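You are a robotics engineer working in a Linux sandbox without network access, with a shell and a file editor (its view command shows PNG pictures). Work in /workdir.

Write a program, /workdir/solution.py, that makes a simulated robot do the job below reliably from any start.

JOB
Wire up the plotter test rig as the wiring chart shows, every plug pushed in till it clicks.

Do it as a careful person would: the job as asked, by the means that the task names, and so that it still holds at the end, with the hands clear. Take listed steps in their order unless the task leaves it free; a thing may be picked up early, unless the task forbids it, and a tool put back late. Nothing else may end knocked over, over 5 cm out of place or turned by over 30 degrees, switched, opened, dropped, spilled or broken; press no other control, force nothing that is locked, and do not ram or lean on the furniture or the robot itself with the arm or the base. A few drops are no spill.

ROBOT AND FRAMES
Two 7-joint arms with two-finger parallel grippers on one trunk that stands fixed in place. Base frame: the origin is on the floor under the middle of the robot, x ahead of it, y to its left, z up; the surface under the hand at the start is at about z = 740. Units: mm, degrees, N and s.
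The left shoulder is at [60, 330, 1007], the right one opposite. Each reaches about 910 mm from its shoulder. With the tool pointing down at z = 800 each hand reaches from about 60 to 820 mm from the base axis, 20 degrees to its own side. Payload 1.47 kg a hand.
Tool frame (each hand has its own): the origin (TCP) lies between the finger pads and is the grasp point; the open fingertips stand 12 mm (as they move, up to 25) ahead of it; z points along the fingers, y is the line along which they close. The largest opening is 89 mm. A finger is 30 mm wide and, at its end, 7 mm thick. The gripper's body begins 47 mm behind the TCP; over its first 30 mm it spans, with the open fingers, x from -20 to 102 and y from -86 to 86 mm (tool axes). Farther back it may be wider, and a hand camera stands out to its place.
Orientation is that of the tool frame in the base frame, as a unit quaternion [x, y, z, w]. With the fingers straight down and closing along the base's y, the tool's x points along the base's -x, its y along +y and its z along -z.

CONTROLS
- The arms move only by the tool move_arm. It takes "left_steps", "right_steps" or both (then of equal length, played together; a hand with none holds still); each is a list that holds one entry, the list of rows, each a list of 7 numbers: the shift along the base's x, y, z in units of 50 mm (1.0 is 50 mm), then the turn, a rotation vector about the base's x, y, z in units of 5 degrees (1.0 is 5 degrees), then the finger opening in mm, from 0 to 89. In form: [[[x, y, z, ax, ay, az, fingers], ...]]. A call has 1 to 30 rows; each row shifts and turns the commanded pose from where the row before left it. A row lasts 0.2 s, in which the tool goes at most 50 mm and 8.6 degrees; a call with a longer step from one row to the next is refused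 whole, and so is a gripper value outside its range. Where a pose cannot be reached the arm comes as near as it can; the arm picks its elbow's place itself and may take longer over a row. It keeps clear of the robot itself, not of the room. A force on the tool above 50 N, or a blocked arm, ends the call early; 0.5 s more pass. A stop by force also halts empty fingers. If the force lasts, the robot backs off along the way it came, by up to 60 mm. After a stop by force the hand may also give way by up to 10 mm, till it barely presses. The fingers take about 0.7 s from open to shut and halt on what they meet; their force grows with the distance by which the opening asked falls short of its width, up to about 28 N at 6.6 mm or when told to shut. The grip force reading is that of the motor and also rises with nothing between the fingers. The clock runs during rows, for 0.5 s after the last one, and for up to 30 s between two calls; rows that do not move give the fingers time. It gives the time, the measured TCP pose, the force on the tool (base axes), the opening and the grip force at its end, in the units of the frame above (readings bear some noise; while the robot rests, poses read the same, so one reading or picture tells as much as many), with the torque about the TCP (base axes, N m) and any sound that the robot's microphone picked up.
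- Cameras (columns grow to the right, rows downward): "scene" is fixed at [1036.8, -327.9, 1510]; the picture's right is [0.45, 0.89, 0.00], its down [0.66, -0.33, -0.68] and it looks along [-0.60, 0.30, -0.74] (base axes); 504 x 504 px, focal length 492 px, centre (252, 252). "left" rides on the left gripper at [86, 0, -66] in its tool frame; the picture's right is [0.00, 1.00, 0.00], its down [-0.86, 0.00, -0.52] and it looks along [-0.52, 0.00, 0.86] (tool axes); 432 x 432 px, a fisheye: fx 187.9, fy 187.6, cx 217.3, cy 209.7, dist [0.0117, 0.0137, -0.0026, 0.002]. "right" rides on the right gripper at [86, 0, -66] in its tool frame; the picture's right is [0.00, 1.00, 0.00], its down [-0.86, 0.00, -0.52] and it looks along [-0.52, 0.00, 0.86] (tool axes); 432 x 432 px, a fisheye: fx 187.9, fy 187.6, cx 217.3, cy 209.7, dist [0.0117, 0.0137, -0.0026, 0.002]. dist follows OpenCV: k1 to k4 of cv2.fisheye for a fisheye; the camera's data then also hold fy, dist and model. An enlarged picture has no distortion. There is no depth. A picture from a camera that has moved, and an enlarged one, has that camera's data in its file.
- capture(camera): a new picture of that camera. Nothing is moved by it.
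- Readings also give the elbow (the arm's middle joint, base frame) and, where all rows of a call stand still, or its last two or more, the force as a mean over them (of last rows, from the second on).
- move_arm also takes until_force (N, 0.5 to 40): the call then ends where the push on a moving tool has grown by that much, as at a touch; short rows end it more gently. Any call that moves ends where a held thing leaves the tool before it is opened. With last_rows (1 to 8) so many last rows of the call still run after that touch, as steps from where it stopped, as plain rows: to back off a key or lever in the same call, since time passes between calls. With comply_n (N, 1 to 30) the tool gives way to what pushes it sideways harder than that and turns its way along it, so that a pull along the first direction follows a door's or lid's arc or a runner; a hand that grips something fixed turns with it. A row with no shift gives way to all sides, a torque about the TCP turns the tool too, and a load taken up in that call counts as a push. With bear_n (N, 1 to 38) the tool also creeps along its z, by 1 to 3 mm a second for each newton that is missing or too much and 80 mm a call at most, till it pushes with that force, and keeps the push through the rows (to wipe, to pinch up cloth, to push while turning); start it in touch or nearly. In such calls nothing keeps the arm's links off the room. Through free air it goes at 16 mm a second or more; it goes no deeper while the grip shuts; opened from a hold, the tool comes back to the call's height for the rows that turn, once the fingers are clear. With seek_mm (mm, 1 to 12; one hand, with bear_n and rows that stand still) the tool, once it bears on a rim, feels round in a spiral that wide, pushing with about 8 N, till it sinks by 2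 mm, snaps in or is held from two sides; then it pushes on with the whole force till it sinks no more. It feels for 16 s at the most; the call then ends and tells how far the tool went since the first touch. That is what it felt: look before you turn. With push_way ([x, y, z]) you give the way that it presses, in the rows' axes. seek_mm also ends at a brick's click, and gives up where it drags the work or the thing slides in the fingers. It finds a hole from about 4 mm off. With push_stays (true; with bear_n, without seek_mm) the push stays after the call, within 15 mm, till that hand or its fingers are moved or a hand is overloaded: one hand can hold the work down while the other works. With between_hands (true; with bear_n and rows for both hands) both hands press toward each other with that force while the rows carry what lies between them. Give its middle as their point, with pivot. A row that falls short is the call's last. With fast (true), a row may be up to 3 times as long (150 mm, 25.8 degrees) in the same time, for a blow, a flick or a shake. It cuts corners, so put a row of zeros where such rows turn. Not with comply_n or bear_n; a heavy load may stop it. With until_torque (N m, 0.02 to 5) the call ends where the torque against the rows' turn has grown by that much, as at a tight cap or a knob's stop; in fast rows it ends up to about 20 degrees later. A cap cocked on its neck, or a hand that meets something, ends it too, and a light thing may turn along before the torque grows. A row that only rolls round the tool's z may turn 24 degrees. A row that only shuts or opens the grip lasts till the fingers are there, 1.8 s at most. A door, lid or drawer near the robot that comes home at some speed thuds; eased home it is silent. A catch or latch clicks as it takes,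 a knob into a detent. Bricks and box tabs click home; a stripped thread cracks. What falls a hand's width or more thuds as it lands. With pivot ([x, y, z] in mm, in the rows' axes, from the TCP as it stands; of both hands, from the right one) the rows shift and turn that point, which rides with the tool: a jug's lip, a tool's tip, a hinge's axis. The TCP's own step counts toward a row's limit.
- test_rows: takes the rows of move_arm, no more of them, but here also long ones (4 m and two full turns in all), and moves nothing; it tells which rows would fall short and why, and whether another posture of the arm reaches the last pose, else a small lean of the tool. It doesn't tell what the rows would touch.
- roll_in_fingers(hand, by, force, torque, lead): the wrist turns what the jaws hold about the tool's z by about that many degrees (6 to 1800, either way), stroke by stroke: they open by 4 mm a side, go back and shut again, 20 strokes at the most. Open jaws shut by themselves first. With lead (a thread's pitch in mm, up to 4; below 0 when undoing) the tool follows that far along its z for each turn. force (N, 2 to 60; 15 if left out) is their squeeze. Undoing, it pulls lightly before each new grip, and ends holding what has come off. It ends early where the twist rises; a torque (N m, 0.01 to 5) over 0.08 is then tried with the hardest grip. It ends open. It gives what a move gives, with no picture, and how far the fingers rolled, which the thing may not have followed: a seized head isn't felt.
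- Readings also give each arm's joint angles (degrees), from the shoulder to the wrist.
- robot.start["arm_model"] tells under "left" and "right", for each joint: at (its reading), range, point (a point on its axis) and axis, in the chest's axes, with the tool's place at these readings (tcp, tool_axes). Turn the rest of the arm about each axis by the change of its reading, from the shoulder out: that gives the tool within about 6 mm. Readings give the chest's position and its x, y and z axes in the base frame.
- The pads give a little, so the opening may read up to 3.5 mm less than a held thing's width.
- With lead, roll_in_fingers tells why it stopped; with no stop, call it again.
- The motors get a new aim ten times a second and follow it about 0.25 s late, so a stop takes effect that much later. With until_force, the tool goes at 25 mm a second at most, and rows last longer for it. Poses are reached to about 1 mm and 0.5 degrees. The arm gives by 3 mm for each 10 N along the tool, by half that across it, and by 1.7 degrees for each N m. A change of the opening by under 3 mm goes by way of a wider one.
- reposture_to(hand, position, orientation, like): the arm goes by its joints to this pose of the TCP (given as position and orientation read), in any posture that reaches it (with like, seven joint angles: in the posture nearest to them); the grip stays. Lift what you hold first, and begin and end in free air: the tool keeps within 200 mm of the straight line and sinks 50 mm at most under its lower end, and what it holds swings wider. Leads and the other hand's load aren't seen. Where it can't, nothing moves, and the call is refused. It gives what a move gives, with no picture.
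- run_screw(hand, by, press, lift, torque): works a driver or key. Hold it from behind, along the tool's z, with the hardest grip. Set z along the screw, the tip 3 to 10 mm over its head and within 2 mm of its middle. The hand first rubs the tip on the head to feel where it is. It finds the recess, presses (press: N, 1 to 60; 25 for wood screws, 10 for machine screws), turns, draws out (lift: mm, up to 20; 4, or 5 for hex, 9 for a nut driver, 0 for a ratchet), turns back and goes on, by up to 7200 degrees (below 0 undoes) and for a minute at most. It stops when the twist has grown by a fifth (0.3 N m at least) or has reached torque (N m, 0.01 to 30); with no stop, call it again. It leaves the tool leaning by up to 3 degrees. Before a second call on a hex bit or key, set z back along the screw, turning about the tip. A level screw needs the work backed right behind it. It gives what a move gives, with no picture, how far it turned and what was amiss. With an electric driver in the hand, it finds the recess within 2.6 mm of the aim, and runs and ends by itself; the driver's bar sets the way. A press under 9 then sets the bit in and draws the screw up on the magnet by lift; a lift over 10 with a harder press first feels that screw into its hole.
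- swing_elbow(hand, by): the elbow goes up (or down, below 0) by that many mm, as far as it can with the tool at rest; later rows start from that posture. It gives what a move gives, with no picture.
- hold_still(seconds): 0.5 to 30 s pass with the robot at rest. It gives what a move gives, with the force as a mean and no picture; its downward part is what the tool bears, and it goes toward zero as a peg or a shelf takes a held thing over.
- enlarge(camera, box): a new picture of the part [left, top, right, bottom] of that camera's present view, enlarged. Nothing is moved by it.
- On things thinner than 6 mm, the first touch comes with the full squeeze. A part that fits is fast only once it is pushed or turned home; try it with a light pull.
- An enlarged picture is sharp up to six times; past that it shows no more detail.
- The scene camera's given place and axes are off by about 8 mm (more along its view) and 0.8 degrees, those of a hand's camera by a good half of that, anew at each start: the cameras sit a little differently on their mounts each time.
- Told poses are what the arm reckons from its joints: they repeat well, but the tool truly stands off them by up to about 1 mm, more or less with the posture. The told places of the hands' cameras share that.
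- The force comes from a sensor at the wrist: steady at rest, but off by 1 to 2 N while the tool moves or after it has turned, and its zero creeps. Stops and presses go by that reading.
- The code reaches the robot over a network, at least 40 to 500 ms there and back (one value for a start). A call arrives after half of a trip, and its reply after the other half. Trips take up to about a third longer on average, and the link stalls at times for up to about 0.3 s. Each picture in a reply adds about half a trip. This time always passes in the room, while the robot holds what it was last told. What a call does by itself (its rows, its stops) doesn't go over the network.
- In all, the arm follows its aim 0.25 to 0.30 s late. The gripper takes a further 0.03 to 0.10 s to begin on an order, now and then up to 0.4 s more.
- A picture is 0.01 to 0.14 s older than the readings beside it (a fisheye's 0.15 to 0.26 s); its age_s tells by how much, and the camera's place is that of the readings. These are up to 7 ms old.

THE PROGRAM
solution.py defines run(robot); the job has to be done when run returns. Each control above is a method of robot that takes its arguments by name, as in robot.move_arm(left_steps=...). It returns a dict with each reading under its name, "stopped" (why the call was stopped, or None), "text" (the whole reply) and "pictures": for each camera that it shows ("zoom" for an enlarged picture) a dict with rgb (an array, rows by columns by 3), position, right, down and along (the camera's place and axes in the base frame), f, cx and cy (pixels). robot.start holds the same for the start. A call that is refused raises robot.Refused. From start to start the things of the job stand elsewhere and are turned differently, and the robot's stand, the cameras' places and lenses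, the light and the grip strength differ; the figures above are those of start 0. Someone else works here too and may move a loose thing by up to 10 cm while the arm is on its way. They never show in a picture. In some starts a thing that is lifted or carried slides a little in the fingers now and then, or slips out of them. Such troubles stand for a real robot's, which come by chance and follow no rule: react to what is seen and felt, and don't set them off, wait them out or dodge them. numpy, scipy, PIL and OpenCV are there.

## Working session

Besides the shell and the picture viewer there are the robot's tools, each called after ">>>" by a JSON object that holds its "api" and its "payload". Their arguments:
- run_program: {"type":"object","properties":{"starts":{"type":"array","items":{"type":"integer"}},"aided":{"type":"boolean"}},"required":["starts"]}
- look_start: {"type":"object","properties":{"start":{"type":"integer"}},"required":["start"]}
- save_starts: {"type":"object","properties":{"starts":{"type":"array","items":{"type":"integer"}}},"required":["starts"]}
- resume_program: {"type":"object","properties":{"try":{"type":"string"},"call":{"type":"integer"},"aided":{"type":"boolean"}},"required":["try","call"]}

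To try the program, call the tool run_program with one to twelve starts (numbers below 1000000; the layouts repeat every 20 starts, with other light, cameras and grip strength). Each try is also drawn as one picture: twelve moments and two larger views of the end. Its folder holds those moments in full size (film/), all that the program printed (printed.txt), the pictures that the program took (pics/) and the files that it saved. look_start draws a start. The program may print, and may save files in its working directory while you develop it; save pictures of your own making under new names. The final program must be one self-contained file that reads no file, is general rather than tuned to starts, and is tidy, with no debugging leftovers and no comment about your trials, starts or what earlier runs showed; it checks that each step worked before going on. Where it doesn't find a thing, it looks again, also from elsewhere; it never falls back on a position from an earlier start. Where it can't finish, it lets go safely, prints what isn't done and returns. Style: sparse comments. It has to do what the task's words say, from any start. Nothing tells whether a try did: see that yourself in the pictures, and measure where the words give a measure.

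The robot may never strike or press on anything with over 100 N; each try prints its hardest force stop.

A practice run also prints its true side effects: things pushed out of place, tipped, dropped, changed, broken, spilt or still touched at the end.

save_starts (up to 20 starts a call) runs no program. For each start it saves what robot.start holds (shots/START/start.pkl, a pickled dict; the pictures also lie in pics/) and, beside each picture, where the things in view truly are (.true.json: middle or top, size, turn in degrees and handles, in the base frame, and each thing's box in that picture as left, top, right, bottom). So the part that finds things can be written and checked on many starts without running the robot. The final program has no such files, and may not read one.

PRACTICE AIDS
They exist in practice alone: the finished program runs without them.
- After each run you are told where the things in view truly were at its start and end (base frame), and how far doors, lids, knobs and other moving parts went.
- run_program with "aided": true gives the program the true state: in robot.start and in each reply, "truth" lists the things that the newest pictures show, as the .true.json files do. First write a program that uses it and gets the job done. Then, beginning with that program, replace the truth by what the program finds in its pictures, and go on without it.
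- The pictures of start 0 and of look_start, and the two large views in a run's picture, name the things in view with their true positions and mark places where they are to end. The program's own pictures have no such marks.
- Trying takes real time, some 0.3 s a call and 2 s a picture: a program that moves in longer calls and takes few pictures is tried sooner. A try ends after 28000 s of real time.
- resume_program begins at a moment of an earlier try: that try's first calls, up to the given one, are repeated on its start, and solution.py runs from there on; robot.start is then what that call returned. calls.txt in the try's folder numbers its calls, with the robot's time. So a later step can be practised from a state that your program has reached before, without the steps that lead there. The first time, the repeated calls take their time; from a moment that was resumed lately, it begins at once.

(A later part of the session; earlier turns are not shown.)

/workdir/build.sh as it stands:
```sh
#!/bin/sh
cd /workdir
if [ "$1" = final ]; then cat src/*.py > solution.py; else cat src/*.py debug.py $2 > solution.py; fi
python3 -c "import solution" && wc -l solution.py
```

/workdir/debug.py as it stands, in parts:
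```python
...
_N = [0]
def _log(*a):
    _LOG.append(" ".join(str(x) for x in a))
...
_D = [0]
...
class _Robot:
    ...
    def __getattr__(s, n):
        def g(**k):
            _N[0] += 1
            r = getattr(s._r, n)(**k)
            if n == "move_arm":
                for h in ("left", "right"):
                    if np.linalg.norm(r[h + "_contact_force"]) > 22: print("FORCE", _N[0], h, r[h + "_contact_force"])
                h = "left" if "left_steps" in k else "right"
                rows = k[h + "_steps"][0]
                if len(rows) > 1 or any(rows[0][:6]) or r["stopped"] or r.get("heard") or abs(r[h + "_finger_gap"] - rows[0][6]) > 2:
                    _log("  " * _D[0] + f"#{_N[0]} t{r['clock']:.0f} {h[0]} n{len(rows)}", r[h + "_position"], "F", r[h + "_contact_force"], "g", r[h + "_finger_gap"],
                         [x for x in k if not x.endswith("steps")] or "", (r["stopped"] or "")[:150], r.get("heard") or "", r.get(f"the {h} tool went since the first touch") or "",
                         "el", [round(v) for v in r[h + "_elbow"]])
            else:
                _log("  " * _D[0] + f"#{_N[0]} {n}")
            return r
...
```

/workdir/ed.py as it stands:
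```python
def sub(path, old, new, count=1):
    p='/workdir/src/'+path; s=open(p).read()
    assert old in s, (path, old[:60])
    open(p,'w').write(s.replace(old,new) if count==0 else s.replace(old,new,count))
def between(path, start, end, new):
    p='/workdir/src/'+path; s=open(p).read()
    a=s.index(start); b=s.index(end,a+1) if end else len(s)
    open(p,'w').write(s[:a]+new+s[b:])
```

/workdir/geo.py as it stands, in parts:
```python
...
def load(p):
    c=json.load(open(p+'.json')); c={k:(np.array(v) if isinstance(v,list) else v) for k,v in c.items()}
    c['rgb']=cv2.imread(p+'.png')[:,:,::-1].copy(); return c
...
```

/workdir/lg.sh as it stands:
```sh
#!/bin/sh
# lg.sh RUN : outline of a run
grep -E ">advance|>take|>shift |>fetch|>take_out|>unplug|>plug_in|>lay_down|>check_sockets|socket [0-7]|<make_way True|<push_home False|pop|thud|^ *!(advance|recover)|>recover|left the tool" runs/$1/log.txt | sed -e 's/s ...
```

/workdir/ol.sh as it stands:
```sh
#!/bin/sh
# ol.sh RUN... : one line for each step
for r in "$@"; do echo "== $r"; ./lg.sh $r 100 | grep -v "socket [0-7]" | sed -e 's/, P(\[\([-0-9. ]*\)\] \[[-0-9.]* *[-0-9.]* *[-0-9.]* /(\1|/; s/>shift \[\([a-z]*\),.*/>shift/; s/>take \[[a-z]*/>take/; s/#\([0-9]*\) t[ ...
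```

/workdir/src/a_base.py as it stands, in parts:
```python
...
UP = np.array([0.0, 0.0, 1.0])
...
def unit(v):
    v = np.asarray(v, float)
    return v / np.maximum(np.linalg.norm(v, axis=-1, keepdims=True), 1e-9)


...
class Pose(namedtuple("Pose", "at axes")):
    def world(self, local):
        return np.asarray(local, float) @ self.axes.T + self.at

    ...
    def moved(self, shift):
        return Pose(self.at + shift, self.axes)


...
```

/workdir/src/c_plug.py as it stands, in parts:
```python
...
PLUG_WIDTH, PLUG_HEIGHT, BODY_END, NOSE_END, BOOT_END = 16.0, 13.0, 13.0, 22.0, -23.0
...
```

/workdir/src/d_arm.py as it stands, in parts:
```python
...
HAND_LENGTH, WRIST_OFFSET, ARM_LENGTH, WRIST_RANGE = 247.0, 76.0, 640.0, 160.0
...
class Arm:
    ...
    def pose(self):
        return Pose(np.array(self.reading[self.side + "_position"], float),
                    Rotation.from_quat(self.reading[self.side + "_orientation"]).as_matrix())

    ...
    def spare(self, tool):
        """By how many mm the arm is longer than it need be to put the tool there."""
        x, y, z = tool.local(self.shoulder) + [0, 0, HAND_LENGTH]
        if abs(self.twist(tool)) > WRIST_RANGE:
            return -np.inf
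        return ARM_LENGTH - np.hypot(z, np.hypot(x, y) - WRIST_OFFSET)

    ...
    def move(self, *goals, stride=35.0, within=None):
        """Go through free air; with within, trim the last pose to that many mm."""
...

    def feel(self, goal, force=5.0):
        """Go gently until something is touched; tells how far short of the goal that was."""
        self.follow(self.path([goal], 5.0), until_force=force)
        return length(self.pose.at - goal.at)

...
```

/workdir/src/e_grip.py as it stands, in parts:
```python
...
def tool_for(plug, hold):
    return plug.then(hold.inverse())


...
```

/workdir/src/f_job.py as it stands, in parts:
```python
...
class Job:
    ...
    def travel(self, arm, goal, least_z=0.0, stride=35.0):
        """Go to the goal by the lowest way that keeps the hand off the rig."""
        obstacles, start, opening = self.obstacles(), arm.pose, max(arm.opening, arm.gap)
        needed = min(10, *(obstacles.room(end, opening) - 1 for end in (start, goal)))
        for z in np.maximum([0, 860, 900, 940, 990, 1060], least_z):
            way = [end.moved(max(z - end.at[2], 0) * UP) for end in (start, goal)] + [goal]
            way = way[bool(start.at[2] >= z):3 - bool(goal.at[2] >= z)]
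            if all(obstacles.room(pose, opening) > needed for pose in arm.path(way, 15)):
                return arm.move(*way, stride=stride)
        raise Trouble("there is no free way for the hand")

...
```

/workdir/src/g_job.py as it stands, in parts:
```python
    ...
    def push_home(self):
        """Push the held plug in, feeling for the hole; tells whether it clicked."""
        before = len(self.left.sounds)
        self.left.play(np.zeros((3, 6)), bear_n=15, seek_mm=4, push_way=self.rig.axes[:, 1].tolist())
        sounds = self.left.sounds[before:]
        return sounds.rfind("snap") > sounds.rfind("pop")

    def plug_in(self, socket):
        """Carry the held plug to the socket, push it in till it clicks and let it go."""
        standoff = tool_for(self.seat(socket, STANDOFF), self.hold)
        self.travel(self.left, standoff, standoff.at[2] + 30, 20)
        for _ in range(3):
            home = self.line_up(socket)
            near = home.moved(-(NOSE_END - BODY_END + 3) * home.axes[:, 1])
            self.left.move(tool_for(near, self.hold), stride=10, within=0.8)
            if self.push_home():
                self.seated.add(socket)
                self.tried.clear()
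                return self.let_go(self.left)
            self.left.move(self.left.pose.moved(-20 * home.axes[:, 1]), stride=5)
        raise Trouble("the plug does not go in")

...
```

```bash
cd /workdir && ./ol.sh 018_start4 018_start1 018_start15 018_start11 018_start0 018_start10 | sed -e 's/take([^)]*)/take/g; s/ plug_in / in/g; s/ unplug [^;]*; pop#[0-9]* / un/g; s/ recover//; s/!advance//' | tr '\n' ' ' | sed 's/==/\n==/g; s/>adv//g'; echo; head -40 runs/018_start1/log.txt | cut -c1-200
```

```text
== 018_start4  ance [blue] fetch  [blue] take in[1] un in[7]  [blue] take in[1]  [green] take in[3] un in[6]  [green] take in[3]  [red] fetch  [red] take in[2]  [red] take in[4]  [yellow] fetch  [yellow] take in[0]  [yellow] take in[5] check_sockets;  
== 018_start1  ance [blue] fetch  [blue] take in[1] un in[7]  [blue] take in[1]  [green] fetch  [green] take in[6]  [green] take in[3]  [red] fetch  [red] take in[2]  [red] take in[4]  [yellow] fetch  [yellow] take in[0]  [yellow] take in[5] check_sockets;  
== 018_start15  ance [blue] fetch  [blue] take in[1] un in[7]  [blue] take in[1]  [green] take in[6]  [green] take in[3]  [red] fetch  [red] take in[2]  [red] take in[4]  [yellow] fetch  [yellow] take in[0]  [yellow] take in[5] check_sockets;  
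== 018_start11  ance [blue] take in[1] un in[7]  [blue] take in[1]  [green] fetch  [green] take in[3] un in[6]; <push_home False;  the left arm did not get there (it fell short) lay_down  [green] take in[3] un in[6]  [green] take in[3]  [red] fetch  [red] take in[2]  [red] take in[4]  [yellow] fetch  [yellow] take in[0]  [yellow] take in[5] check_sockets;  
== 018_start0  ance [blue] fetch  [blue] take in[1] un in[7]  [blue] take in[1]  [green] take in[6]  [green] take in[3]  [red] fetch  [red] take in[2]  [red] shift [red] take_out [2] un lay_down  [red] fetch  [red] take in[2]  [red] take in[4]  [yellow] fetch  [yellow] take in[0]  [yellow] take in[5] check_sockets;  
== 018_start10  ance [blue] fetch  [blue] take in[1] un in[7]  [blue] take in[1]  [green] fetch  [green] take in[6]  [green] take in[3]  [red] fetch  [red] take in[2]  [red] take in[4]  [yellow] fetch  [yellow] take in[0]  [yellow] take in[5] check_sockets;  
>survey []
  #1 reposture_to
  #2 reposture_to
  >find_rig []
    #3 t8 l n2 [480.1, -0.2, 1080.0] F [0.1, -0.3, -0.4] g 89.0     el [142, 258, 1284]
    #5 capture
    #6 t10 l n5 [537.7, 83.7, 971.0] F [0.2, -0.8, 0.0] g 89.0     el [140, 298, 1292]
    #8 capture
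  >measure_rig []
    #9 t14 l n8 [536.9, 53.8, 902.1] F [-0.3, -0.5, -0.1] g 89.0     el [196, 186, 1229]
    #11 enlarge
    #12 t16 l n5 [566.2, 82.9, 904.6] F [-0.1, -0.5, -0.2] g 89.0     el [233, 192, 1206]
    #14 enlarge
    #15 t20 l n9 [589.7, 89.6, 904.9] F [-0.4, -0.5, 0.1] g 89.0     el [285, 210, 1160]
    #17 enlarge
    #18 t23 l n5 [544.7, 124.9, 914.0] F [-0.1, -0.4, 0.0] g 89.0     el [163, 279, 1282]
    #20 enlarge
    #21 t27 l n6 [477.7, 91.1, 892.4] F [0.2, -0.4, -0.1] g 89.0     el [102, 298, 1300]
    #23 enlarge
    #24 t31 l n10 [518.2, 77.2, 906.0] F [-0.1, -0.2, 0.1] g 89.0     el [153, 250, 1278]
    #26 enlarge
  #27 t33 l n5 [544.3, 57.6, 901.6] F [0.0, -0.5, 0.3] g 89.0     el [206, 194, 1228]
  #29 enlarge
  #31 enlarge
  #33 enlarge
  #34 t38 l n7 [525.6, 174.3, 1099.7] F [-0.2, -0.5, 0.0] g 89.0     el [147, 275, 1286]
  #36 enlarge
>wire []
  >advance [blue]
    >pick [blue, 1]
      >find_plugs [blue]
        >look_over [blue, 0]
          #37 t42 l n7 [544.8, 83.7, 970.3] F [-0.4, -0.2, -0.1] g 89.0     el [146, 296, 1290]
          #39 enlarge
          #41 enlarge
          >close_look [blue, P([260.   20.2 746.5] [ 0.  0. -2.])]
            #43 enlarge
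            fits 0.89 0.86 0.91 0.88
          <close_look [P([260.8  20.6 746.9] [ 0.   0.  -2.8]), V]
          >close_look [blue, P([326.4  19.1 746.5] [ 0.   0.  -0.4])]
```

View /workdir/runs/018_start1/film.png

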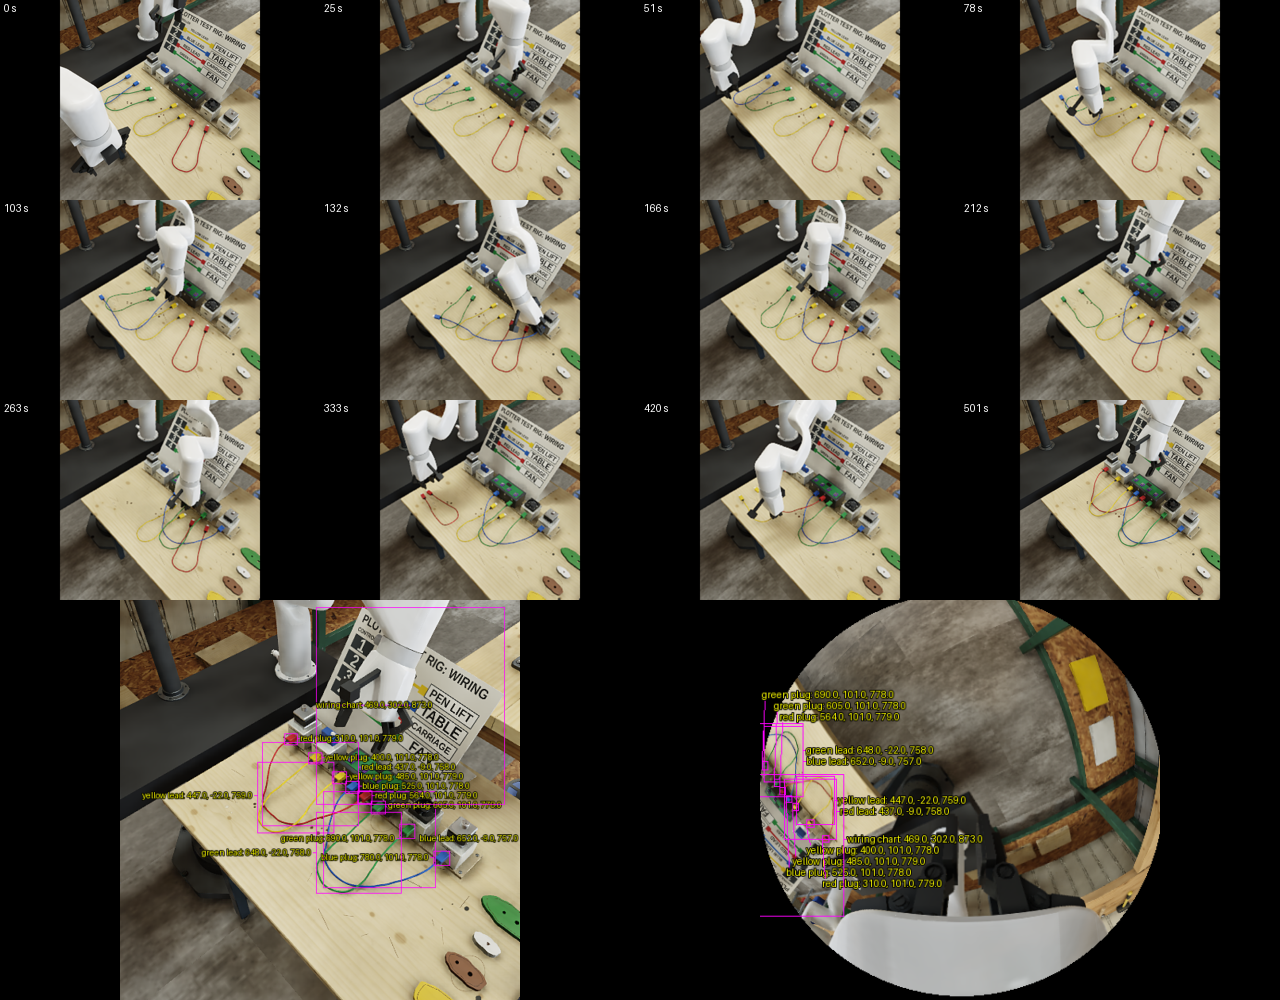

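```bash
cd /workdir && ls runs/018_start1/film | head -20; python3 - <<'E'
import cv2,glob,numpy as np
fs=sorted(glob.glob('runs/018_start1/film/*'))
fs=[f for f in fs if 'scene' in f or True][:14]
ims=[cv2.imread(f) for f in fs]
ims=[i for i in ims if i is not None and i.shape[:2]==(504,504)]
cr=[cv2.resize(i[0:200,250:500],None,fx=1.3,fy=1.3) for i in ims[:12]]
cv2.imwrite('v/a.png',np.vstack([np.hstack(cr[k:k+4]) for k in (0,4,8)]))
E
grep -o "#[0-9]* t[0-9]* l n[0-9]* \[[^]]*\].* el \[.*\]" runs/018_start1/log.txt | sed 's/F \[.* el//' | awk '{gsub(/[\[\],]/,""); if ($10<1180 || $9>380) print}' | head -40
```

```text
00_0s.png
01_25s.png
02_51s.png
03_78s.png
04_103s.png
05_132s.png
06_166s.png
07_212s.png
08_263s.png
09_333s.png
10_420s.png
11_501s.png
#15 t20 l n9 589.7 89.6 904.9  285 210 1160
#96 t124 l n17 770.9 58.1 790.2  314 235 1130
#97 t125 l n1 771.6 57.7 789.9  314 234 1129
#98 t126 l n1 771.5 57.6 790.0  314 234 1129
#100 t127 l n2 770.8 74.7 789.7  313 239 1134
#101 t128 l n1 771.1 75.3 788.5  313 237 1134
#102 t132 l n3 770.1 87.9 789.6  311 247 1144
#118 t150 l n5 437.7 -158.4 770.2  252 181 1179
#119 t151 l n1 437.6 -158.4 770.2  252 181 1179
#132 t170 l n5 544.7 84.5 969.0  190 420 1259
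#141 t178 l n14 477.3 -170.7 834.4  295 208 1144
#144 t180 l n3 476.9 -169.3 784.5  305 207 1123
#145 t182 l n4 477.2 -169.4 764.7  307 205 1115
#146 t183 l n1 477.0 -169.3 764.7  307 205 1115
#150 t200 l n26 510.5 -116.2 797.5  290 224 1164
#151 t201 l n2 508.6 -115.7 786.8  292 224 1161
#152 t203 l n6 508.8 -116.3 764.9  296 219 1151
#153 t204 l n1 508.9 -116.0 766.5  295 220 1152
#155 t206 l n3 509.1 -115.6 812.4  285 226 1171
#156 t209 l n9 543.9 83.1 968.9  179 394 1272
#174 t230 l n23 690.4 56.8 800.3  338 271 1094
#175 t230 l n1 690.2 56.5 799.0  339 269 1090
#176 t231 l n1 690.0 56.3 799.4  339 268 1091
#178 t232 l n2 689.1 75.6 799.3  340 289 1100
#179 t236 l n3 688.8 88.8 800.6  336 314 1118
#181 t238 l n3 686.9 86.5 845.6  328 311 1135
#182 t240 l n6 545.3 84.9 969.4  215 468 1221
#198 t260 l n19 605.3 58.8 798.3  315 344 1160
#199 t261 l n1 604.8 59.2 798.9  314 344 1162
#200 t262 l n1 604.8 59.2 798.8  314 344 1162
#202 t263 l n2 605.0 78.5 797.0  311 352 1165
#203 t267 l n3 604.2 91.0 798.9  304 368 1173
#206 t271 l n6 545.4 84.1 969.5  216 467 1220
#215 t279 l n16 329.2 439.9 1130.2  -38 534 1201
#233 t323 l n13 545.6 84.7 969.6  222 477 1209
#251 t345 l n20 564.5 57.0 799.4  307 346 1173
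#252 t345 l n1 564.8 56.4 800.6  307 346 1173
#253 t346 l n1 565.3 56.8 800.5  307 346 1173
#255 t348 l n2 564.6 62.5 804.8  296 395 1177
#256 t348 l n1 565.1 62.6 805.1  296 395 1177Traceback (most recent call last):
  File "<stdin>", line 7, in <module>
    return _nx.concatenate(arrs, 1, dtype=dtype, casting=casting)
           ~~~~~~~~~~~~~~~^^^^^^^^^^^^^^^^^^^^^^^^^^^^^^^^^^^^^^^
ValueError: need at least one array to concatenate
```

View /workdir/v/a.png

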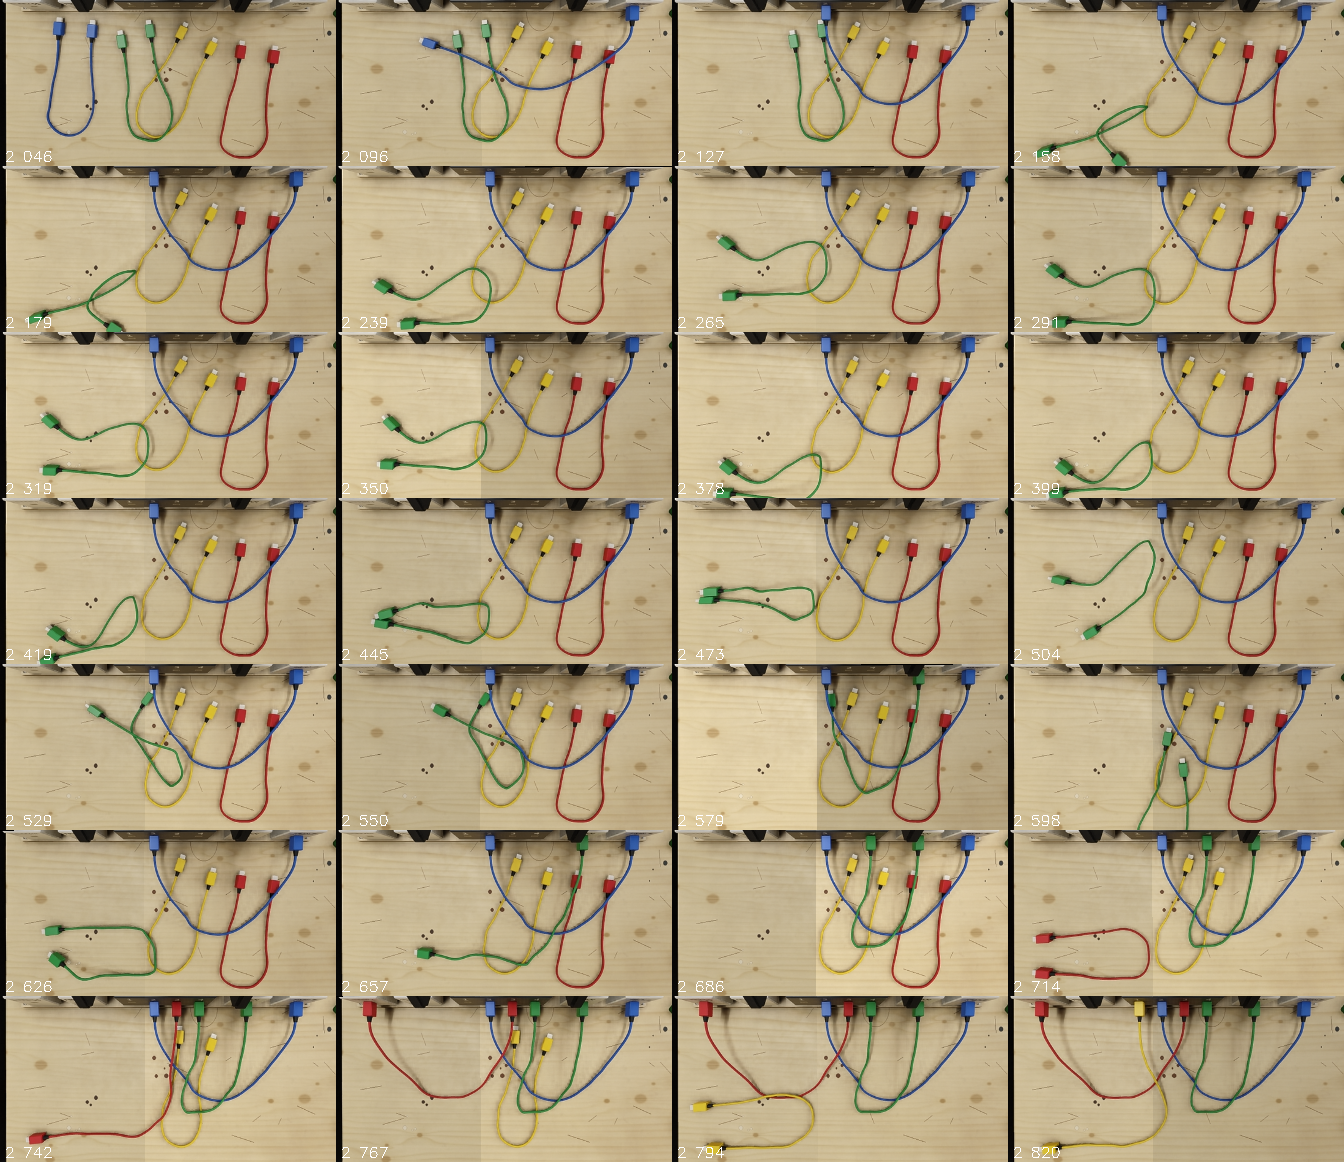

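```bash
cd /workdir && python3 - <<'E'
import cv2,glob,numpy as np
fs=sorted(glob.glob('runs/018_start1/film/*'))
ims=[cv2.imread(f) for f in fs]
print(ims[0].shape)
ims=[cv2.resize(i,(504,504)) for i in ims]
cr=[cv2.resize(i[0:220,230:500],None,fx=1.2,fy=1.2) for i in ims[:12]]
cv2.imwrite('v/a.png',np.vstack([np.hstack(cr[k:k+4]) for k in (0,4,8)]))
E
grep -o "#[0-9]* t[0-9]* l n[0-9]* \[[^]]*\].* el \[.*\]" runs/018_start1/log.txt | sed 's/F \[.* el//' | awk '{gsub(/[\[\],]/,""); if ($10<1180 && $9>300) print}' | tail -n +12 | head -50; grep -n "def chart_plane" -A6 src/b_rig.py
```

```text
(400, 640, 3)
#256 t348 l n1 565.1 62.6 805.1  296 395 1177
#258 t350 l n2 564.5 80.7 805.8  290 409 1178
#289 t390 l n9 545.5 84.8 968.1  241 503 1168
130:def chart_plane(rig):
131-    return rig.then(Pose(np.array([0.0, CHART_FOOT, 0.0]), turn([90 - CHART_LEAN, 0, 0])))
132-
133-
134-def chart_rows(view, rig):
135-    """For each lead's colour, grey pictures of what stands at the two ends of its line."""
136-    plane = chart_plane(rig)
```

View /workdir/v/a.png

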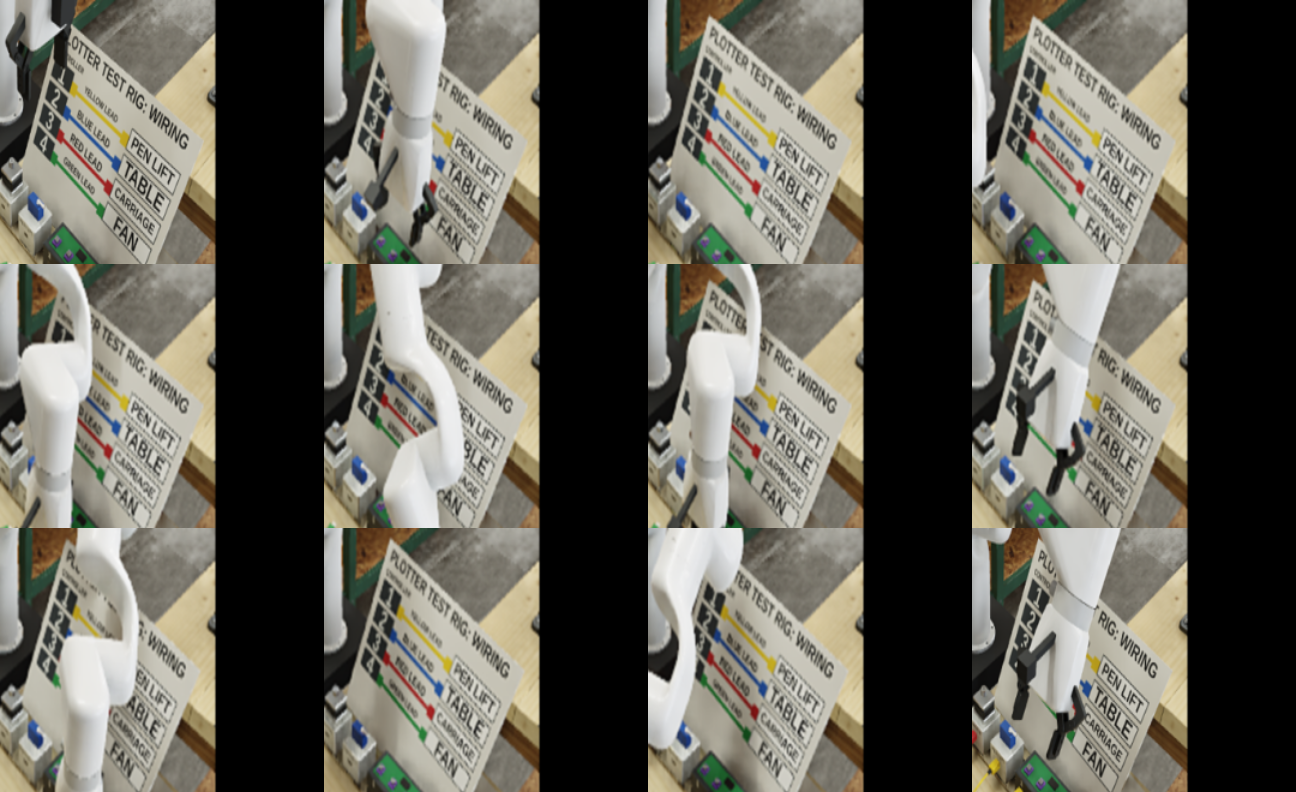

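```bash
cd /workdir && grep -n "CHART_" src/b_rig.py | head -3; python3 - <<'E'
import json,glob,re,numpy as np
for s in range(20):
    f=glob.glob(f'shots/{s}/pics/*scene.true.json')+glob.glob(f'shots/{s}/*scene.true.json')
    d=json.load(open(f[0]))
    for t in (d if isinstance(d,list) else d.get('things',d)):
        if 'chart' in str(t.get('name','')): print(s,{k:v for k,v in t.items() if k not in('box','name')})
E
```

```text
8:CHART_FOOT, CHART_LEAN = 88.0, 28.0
131:    return rig.then(Pose(np.array([0.0, CHART_FOOT, 0.0]), turn([90 - CHART_LEAN, 0, 0])))
0 {'centre': [547.0, 295.0, 873.0], 'size': [420.0, 183.0, 265.0], 'yaw': 1.0, 'tilt': 0, 'foot_top_z': [740.0, 1005.0]}
1 {'centre': [475.0, 296.0, 873.0], 'size': [420.0, 183.0, 265.0], 'yaw': -1.0, 'tilt': 0, 'foot_top_z': [740.0, 1005.0]}
2 {'centre': [506.0, 297.0, 873.0], 'size': [420.0, 183.0, 265.0], 'yaw': 0.0, 'tilt': 0, 'foot_top_z': [740.0, 1005.0]}
3 {'centre': [528.0, 290.0, 873.0], 'size': [420.0, 183.0, 265.0], 'yaw': -1.0, 'tilt': 0, 'foot_top_z': [740.0, 1005.0]}
4 {'centre': [530.0, 245.0, 873.0], 'size': [420.0, 183.0, 265.0], 'yaw': 1.0, 'tilt': 0, 'foot_top_z': [740.0, 1005.0]}
5 {'centre': [636.0, 289.0, 873.0], 'size': [420.0, 183.0, 265.0], 'yaw': 1.0, 'tilt': 0, 'foot_top_z': [740.0, 1005.0]}
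6 {'centre': [559.0, 288.0, 873.0], 'size': [420.0, 183.0, 265.0], 'yaw': 1.0, 'tilt': 0, 'foot_top_z': [740.0, 1005.0]}
7 {'centre': [611.0, 296.0, 873.0], 'size': [420.0, 183.0, 265.0], 'yaw': 0.0, 'tilt': 0, 'foot_top_z': [740.0, 1005.0]}
8 {'centre': [613.0, 291.0, 873.0], 'size': [420.0, 183.0, 265.0], 'yaw': 0.0, 'tilt': 0, 'foot_top_z': [740.0, 1005.0]}
9 {'centre': [593.0, 393.0, 873.0], 'size': [420.0, 183.0, 265.0], 'yaw': 1.0, 'tilt': 0, 'foot_top_z': [740.0, 1005.0]}
10 {'centre': [559.0, 292.0, 873.0], 'size': [420.0, 183.0, 265.0], 'yaw': 1.0, 'tilt': 0, 'foot_top_z': [740.0, 1005.0]}
11 {'centre': [537.0, 240.0, 873.0], 'size': [420.0, 183.0, 265.0], 'yaw': 0.0, 'tilt': 0, 'foot_top_z': [740.0, 1005.0]}
12 {'centre': [566.0, 287.0, 873.0], 'size': [420.0, 183.0, 265.0], 'yaw': 0.0, 'tilt': 0, 'foot_top_z': [740.0, 1005.0]}
13 {'centre': [595.0, 292.0, 873.0], 'size': [420.0, 183.0, 265.0], 'yaw': 0.0, 'tilt': 0, 'foot_top_z': [740.0, 1005.0]}
14 {'centre': [546.0, 291.0, 873.0], 'size': [420.0, 183.0, 265.0], 'yaw': 0.0, 'tilt': 0, 'foot_top_z': [740.0, 1005.0]}
15 {'centre': [468.0, 302.0, 873.0], 'size': [420.0, 183.0, 265.0], 'yaw': 1.0, 'tilt': 0, 'foot_top_z': [740.0, 1005.0]}
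16 {'centre': [604.0, 291.0, 873.0], 'size': [420.0, 183.0, 265.0], 'yaw': -1.0, 'tilt': 0, 'foot_top_z': [740.0, 1005.0]}
17 {'centre': [536.0, 235.0, 873.0], 'size': [420.0, 183.0, 265.0], 'yaw': 0.0, 'tilt': 0, 'foot_top_z': [740.0, 1005.0]}
18 {'centre': [585.0, 286.0, 873.0], 'size': [420.0, 183.0, 265.0], 'yaw': 0.0, 'tilt': 0, 'foot_top_z': [740.0, 1005.0]}
19 {'centre': [545.0, 292.0, 873.0], 'size': [420.0, 183.0, 265.0], 'yaw': 0.0, 'tilt': 0, 'foot_top_z': [740.0, 1005.0]}
```

```bash
cd /workdir && cat > elb.py <<'E'
import json,glob,re,sys,numpy as np
def chart(s):
    d=json.load(open((glob.glob(f'shots/{s%20}/pics/*scene.true.json'))[0]))
    for t in (d if isinstance(d,list) else d.get('things',d)):
        if 'chart' in str(t.get('name','')): return np.array(t['centre'])
for r in sys.argv[1:]:
    s=int(r.split('start')[1]); c=chart(s)
    edge=np.array([[c[0]+x,c[1]+48,1005] for x in np.linspace(-210,210,43)])
    out=[]
    for l in open(f'{r}/log.txt'):
        m=re.search(r'#(\d+) t(\d+) l n\d+ (\[[^]]*\]).* el (\[.*\])',l)
        if not m: continue
        e=np.array(eval(m[4]),float); sh=np.array([60,330,1007.])
        seg=sh+np.linspace(0,1,30)[:,None]*(e-sh)
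        out.append((np.linalg.norm(seg[:,None]-edge,axis=-1).min().round(),int(m[1]),int(m[2]),e.astype(int).tolist(),m[3]))
    out.sort()
    print(r,*out[0])
E
python3 elb.py runs/01[5678]_start*
```

```text
Traceback (most recent call last):
  File "/workdir/elb.py", line 17, in <module>
    print(r,*out[0])
             ~~~^^^
IndexError: list index out of range
```

```bash
cd /workdir && python3 elb.py runs/018_start*; python3 elb.py runs/017_start[2367]; grep -n "^ *#1[78][0-9] \|^ *#20[0-9] \|^ *#21[0-9] " runs/018_start1/log.txt | grep " l n" | cut -c1-170
```

```text
runs/018_start0 120.0 148 193 [333, 259, 1103] [689.2, 55.2, 799.4]
runs/018_start1 78.0 178 232 [340, 289, 1100] [689.1, 75.6, 799.3]
runs/018_start10 148.0 96 146 [320, 248, 1127] [770.9, 58.0, 789.9]
runs/018_start11 141.0 68 79 [293, 174, 1105] [770.8, 6.7, 790.6]
runs/018_start15 88.0 151 193 [335, 277, 1108] [690.2, 76.5, 799.2]
runs/018_start4 124.0 95 137 [307, 196, 1106] [771.4, 9.3, 789.4]
runs/017_start2 109.0 593 1027 [330, 265, 1115] [690.3, 76.9, 798.8]
runs/017_start3 99.0 165 240 [337, 268, 1095] [689.7, 56.8, 798.7]
runs/017_start6 139.0 97 175 [324, 214, 1081] [822.0, 76.6, 788.9]
runs/017_start7 167.0 196 327 [322, 301, 1146] [654.9, 58.5, 798.9]
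293:          #170 t221 l n3 [334.0, -63.9, 787.6] F [-0.1, -0.1, 0.0] g 28.5     el [228, 270, 1245]
294:          #171 t222 l n4 [333.5, -63.2, 768.4] F [-0.1, -0.2, 0.0] g 28.5 ['until_force']    el [236, 264, 1238]
295:          #172 t223 l n1 [333.4, -63.1, 768.3] F [0.0, 0.0, 0.2] g 16.0     el [236, 264, 1238]
296:        #173 t224 l n3 [333.0, -63.3, 791.2] F [0.2, 0.0, -0.1] g 16.0     el [225, 271, 1248]
300:      #174 t230 l n23 [690.4, 56.8, 800.3] F [0.2, 0.1, -0.1] g 16.0     el [338, 271, 1094]
302:        #175 t230 l n1 [690.2, 56.5, 799.0] F [0.0, 0.2, -0.2] g 16.0     el [339, 269, 1090]
303:        #176 t231 l n1 [690.0, 56.3, 799.4] F [-0.1, 0.0, -0.2] g 16.0     el [339, 268, 1091]
309:      #178 t232 l n2 [689.1, 75.6, 799.3] F [0.1, -0.2, -0.2] g 16.0     el [340, 289, 1100]
311:        #179 t236 l n3 [688.8, 88.8, 800.6] F [0.4, -1.4, 0.0] g 16.0 ['bear_n', 'seek_mm', 'push_way'] stopped in row 3 (left hand): it sank and bears again, or is h
314:        #181 t238 l n3 [686.9, 86.5, 845.6] F [0.2, 0.3, -0.1] g 25.9     el [328, 311, 1135]
319:          #182 t240 l n6 [545.3, 84.9, 969.4] F [0.2, 0.3, 0.0] g 89.0     el [215, 468, 1221]
333:          #189 t248 l n18 [373.9, -131.8, 836.5] F [0.1, 0.0, 0.1] g 39.7     el [230, 236, 1232]
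354:        #200 t262 l n1 [604.8, 59.2, 798.8] F [-0.1, -0.1, -0.2] g 16.0     el [314, 344, 1162]
360:      #202 t263 l n2 [605.0, 78.5, 797.0] F [-0.1, -0.1, -0.3] g 16.0     el [311, 352, 1165]
362:        #203 t267 l n3 [604.2, 91.0, 798.9] F [-0.2, -1.2, -0.1] g 16.0 ['bear_n', 'seek_mm', 'push_way'] stopped in row 3 (left hand): it sank and bears again, or is
365:        #205 t269 l n3 [603.2, 92.8, 843.6] F [0.1, 0.0, -0.2] g 25.9     el [290, 369, 1193]
370:          #206 t271 l n6 [545.4, 84.1, 969.5] F [0.1, 0.3, -0.1] g 89.0     el [216, 467, 1220]
388:            #215 t279 l n16 [329.2, 439.9, 1130.2] F [0.0, -0.2, 0.1] g 89.0     el [-38, 534, 1201]
```

```bash
cd /workdir && grep -n "push_home False" runs/018_start11/log.txt; n=$(grep -n "push_home False" runs/018_start11/log.txt | head -1 | cut -d: -f1); sed -n "$((n-32)),$((n+12))p" runs/018_start11/log.txt | cut -c1-260; for s in 1 15 0; do grep "\[54[0-9.]*, 8[0-9.]*, 9[67]" runs/018_start$s/log.txt | sed 's/.*el //' | tr '\n' ' '; echo; done
```

```text
293:      <push_home False
        >measure_hold [V]
          fits 1.00
        <measure_hold True
      <line_up P([605.4  50.  778.7] [ 0.   0.  -0.2])
      #153 t199 l n2 [604.3, 27.0, 796.3] F [-0.2, 0.0, -0.3] g 16.4     el [304, 290, 1172]
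      #154 t200 l n1 [605.4, 26.3, 797.5] F [-0.2, -0.2, -0.1] g 16.4     el [304, 290, 1172]
      >push_home []
        #155 t204 l n3 [604.2, 40.3, 799.1] F [0.3, -2.0, -0.1] g 16.0 ['bear_n', 'seek_mm', 'push_way'] stopped in row 3 (left hand): it sank and bears again, or is held from two sides; the commanded pose is now the measured one snap [-0.2, 7.2, 1.2] el [298,
      <push_home True
      >let_go [left]
        #157 t206 l n3 [603.1, 42.7, 844.3] F [-0.1, 0.1, -0.2] g 26.1     el [284, 312, 1203]
    >unplug [3, 6]
      #158 t208 l n6 [562.6, 29.2, 838.9] F [0.2, -0.2, 0.1] g 30.8     el [214, 267, 1254]
      >close_on [green, G(left [596.9  37.9 790.4] [-0.2  8.  35. ] o31 h[-10.   0.  16.] sp196)]
        #159 t209 l n3 [586.5, 35.1, 806.0] F [-0.1, -0.1, 0.0] g 30.8     el [240, 261, 1234]
        #160 t210 l n1 [585.4, 35.4, 807.2] F [0.2, -0.4, 0.0] g 30.8     el [239, 261, 1235]
        #161 t212 l n5 [595.9, 37.4, 789.9] F [-0.2, 0.1, 0.1] g 30.8 ['until_force']    el [251, 258, 1224]
        #162 t213 l n1 [595.9, 37.1, 790.1] F [-0.8, -1.8, 0.0] g 20.3     el [251, 258, 1224]
      #163 t215 l n8 [596.8, 6.7, 790.0] F [-0.3, 0.7, 0.0] g 20.3   pop  el [257, 245, 1213]
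    >plug_in [6]
      #164 t218 l n9 [681.7, 6.4, 790.3] F [-0.2, 0.1, -0.2] g 20.3     el [294, 242, 1168]
      >line_up [6]
        #165 t219 l n1 [681.4, 6.6, 790.3] F [0.0, 0.2, 0.0] g 20.3     el [294, 242, 1168]
        #166 t220 l n1 [681.4, 6.6, 790.3] F [-0.2, 0.1, -0.1] g 20.3     el [294, 242, 1168]
        #167 enlarge
        >measure_hold [V]
          fits 0.94
        <measure_hold True
      <line_up P([690.4  49.7 779. ] [ 0.   0.  -0.2])
      #168 t221 l n2 [681.6, 24.5, 790.7] F [-0.3, 0.0, 0.0] g 19.5     el [294, 251, 1173]
      >push_home []
        #169 t238 l n3 [682.3, 29.5, 790.7] F [-2.6, -7.2, -0.4] g 16.0 ['bear_n', 'seek_mm', 'push_way']   [1.2, -0.1, -0.1] el [292, 253, 1176]
      <push_home False
      #170 t240 l n4 [685.1, 17.5, 789.5] F [-0.3, 0.3, -0.4] g 16.0     el [295, 244, 1169]
      !plug_in the left arm did not get there (it fell short)
    !advance the left arm did not get there (it fell short)
  >recover []
    >lay_down []
      #171 t243 l n12 [524.3, -116.3, 802.4] F [0.1, -0.1, 0.0] g 16.0     el [242, 187, 1195]
      >set_down [P([ 524.4 -116.1  757.5] [-107.7  102.7  -23.9])]
        #172 t244 l n3 [524.8, -116.1, 777.9] F [0.1, 0.3, -0.2] g 16.0     el [247, 181, 1184]
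        #173 t246 l n6 [524.5, -116.0, 770.2] F [0.2, -0.1, 0.5] g 16.0 ['until_force'] stopped in row 4 (left hand): the force on the tool changed by as much as was asked; the commanded pose now lies on the row's line, as far along as th   el [249, 179, 1180]
        #174 t246 l n1 [524.6, -115.3, 771.6] F [-0.1, -0.2, -0.3] g 16.0     el [249, 179, 1181]
        >let_go [left]
          #176 t249 l n3 [499.4, -122.0, 808.7] F [-0.2, -0.1, 0.0] g 26.1     el [231, 186, 1204]
[146, 296, 1290] [147, 300, 1290] [163, 354, 1285] [190, 420, 1259] [179, 394, 1272] [215, 468, 1221] [216, 467, 1220] [222, 477, 1209] [231, 488, 1192] [241, 503, 1168] [231, 492, 1189] [229, 488, 1194] [137, 252, 1284] [137, 253, 1284] 
[144, 303, 1291] [148, 300, 1290] [147, 300, 1290] [161, 348, 1286] [197, 434, 1250] [193, 426, 1255] [141, 275, 1288] [138, 258, 1285] [143, 279, 1288] [178, 388, 1274] [175, 384, 1276] [135, 242, 1281] [141, 270, 1287] [140, 271, 1287] 
[146, 301, 1290] [148, 301, 1290] [149, 299, 1289] [163, 351, 1286] [189, 419, 1260] [179, 398, 1271] [190, 421, 1259] [198, 432, 1250] [201, 440, 1245] [184, 407, 1266] [190, 417, 1260] [142, 277, 1288] [177, 389, 1274] [184, 402, 1268] [141, 273, 1288] [141, 269, 1287] [141, 270, 1287] 
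```

```bash
cd /workdir && python3 - <<'E'
from ed import *
sub("d_arm.py", """    def feel(self, goal""", """    def raise_elbow(self):
        \"\"\"Swing the elbow to the top if it leans outward.\"\"\"
        outward = unit(np.cross(self.pose.world([0, 0, -HAND_LENGTH]) - self.shoulder, UP)) * self.sign
        if (self.reading[self.side + "_elbow"] - self.shoulder) @ outward > 25:
            self.reading = self.robot.swing_elbow(hand=self.side, by=200)

    def feel(self, goal""")
sub("f_job.py", """        obstacles, start, opening = self.obstacles(), arm.pose, max(arm.opening, arm.gap)
""", """        if arm is self.left and arm.spare(goal) < 90:
            arm.raise_elbow()  # stretched out, the upper arm passes close by the chart
        obstacles, start, opening = self.obstacles(), arm.pose, max(arm.opening, arm.gap)
""")
sub("g_job.py", """            near = home.moved(-(NOSE_END - BODY_END + 3) * home.axes[:, 1])
            self.left.move(tool_for(near, self.hold), stride=10, within=0.8)
            if self.push_home():
""", """            near, gap = home.moved(-(NOSE_END - BODY_END + 3) * home.axes[:, 1]), self.left.gap
            self.left.move(tool_for(near, self.hold), stride=10, within=0.8)
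            if abs(self.left.gap - gap) < 0.6 and self.push_home():
""")
s=open('debug.py').read()
s=s.replace("""                _log("  " * _D[0] + f"#{_N[0]} {n}")""","""                _log("  " * _D[0] + f"#{_N[0]} {n}", (r["left_position"], r["left_elbow"], r["stopped"], r["left_finger_gap"]) if n == "swing_elbow" else "")""")
open('debug.py','w').write(s)
E
./build.sh
```

```text
1512 solution.py
```

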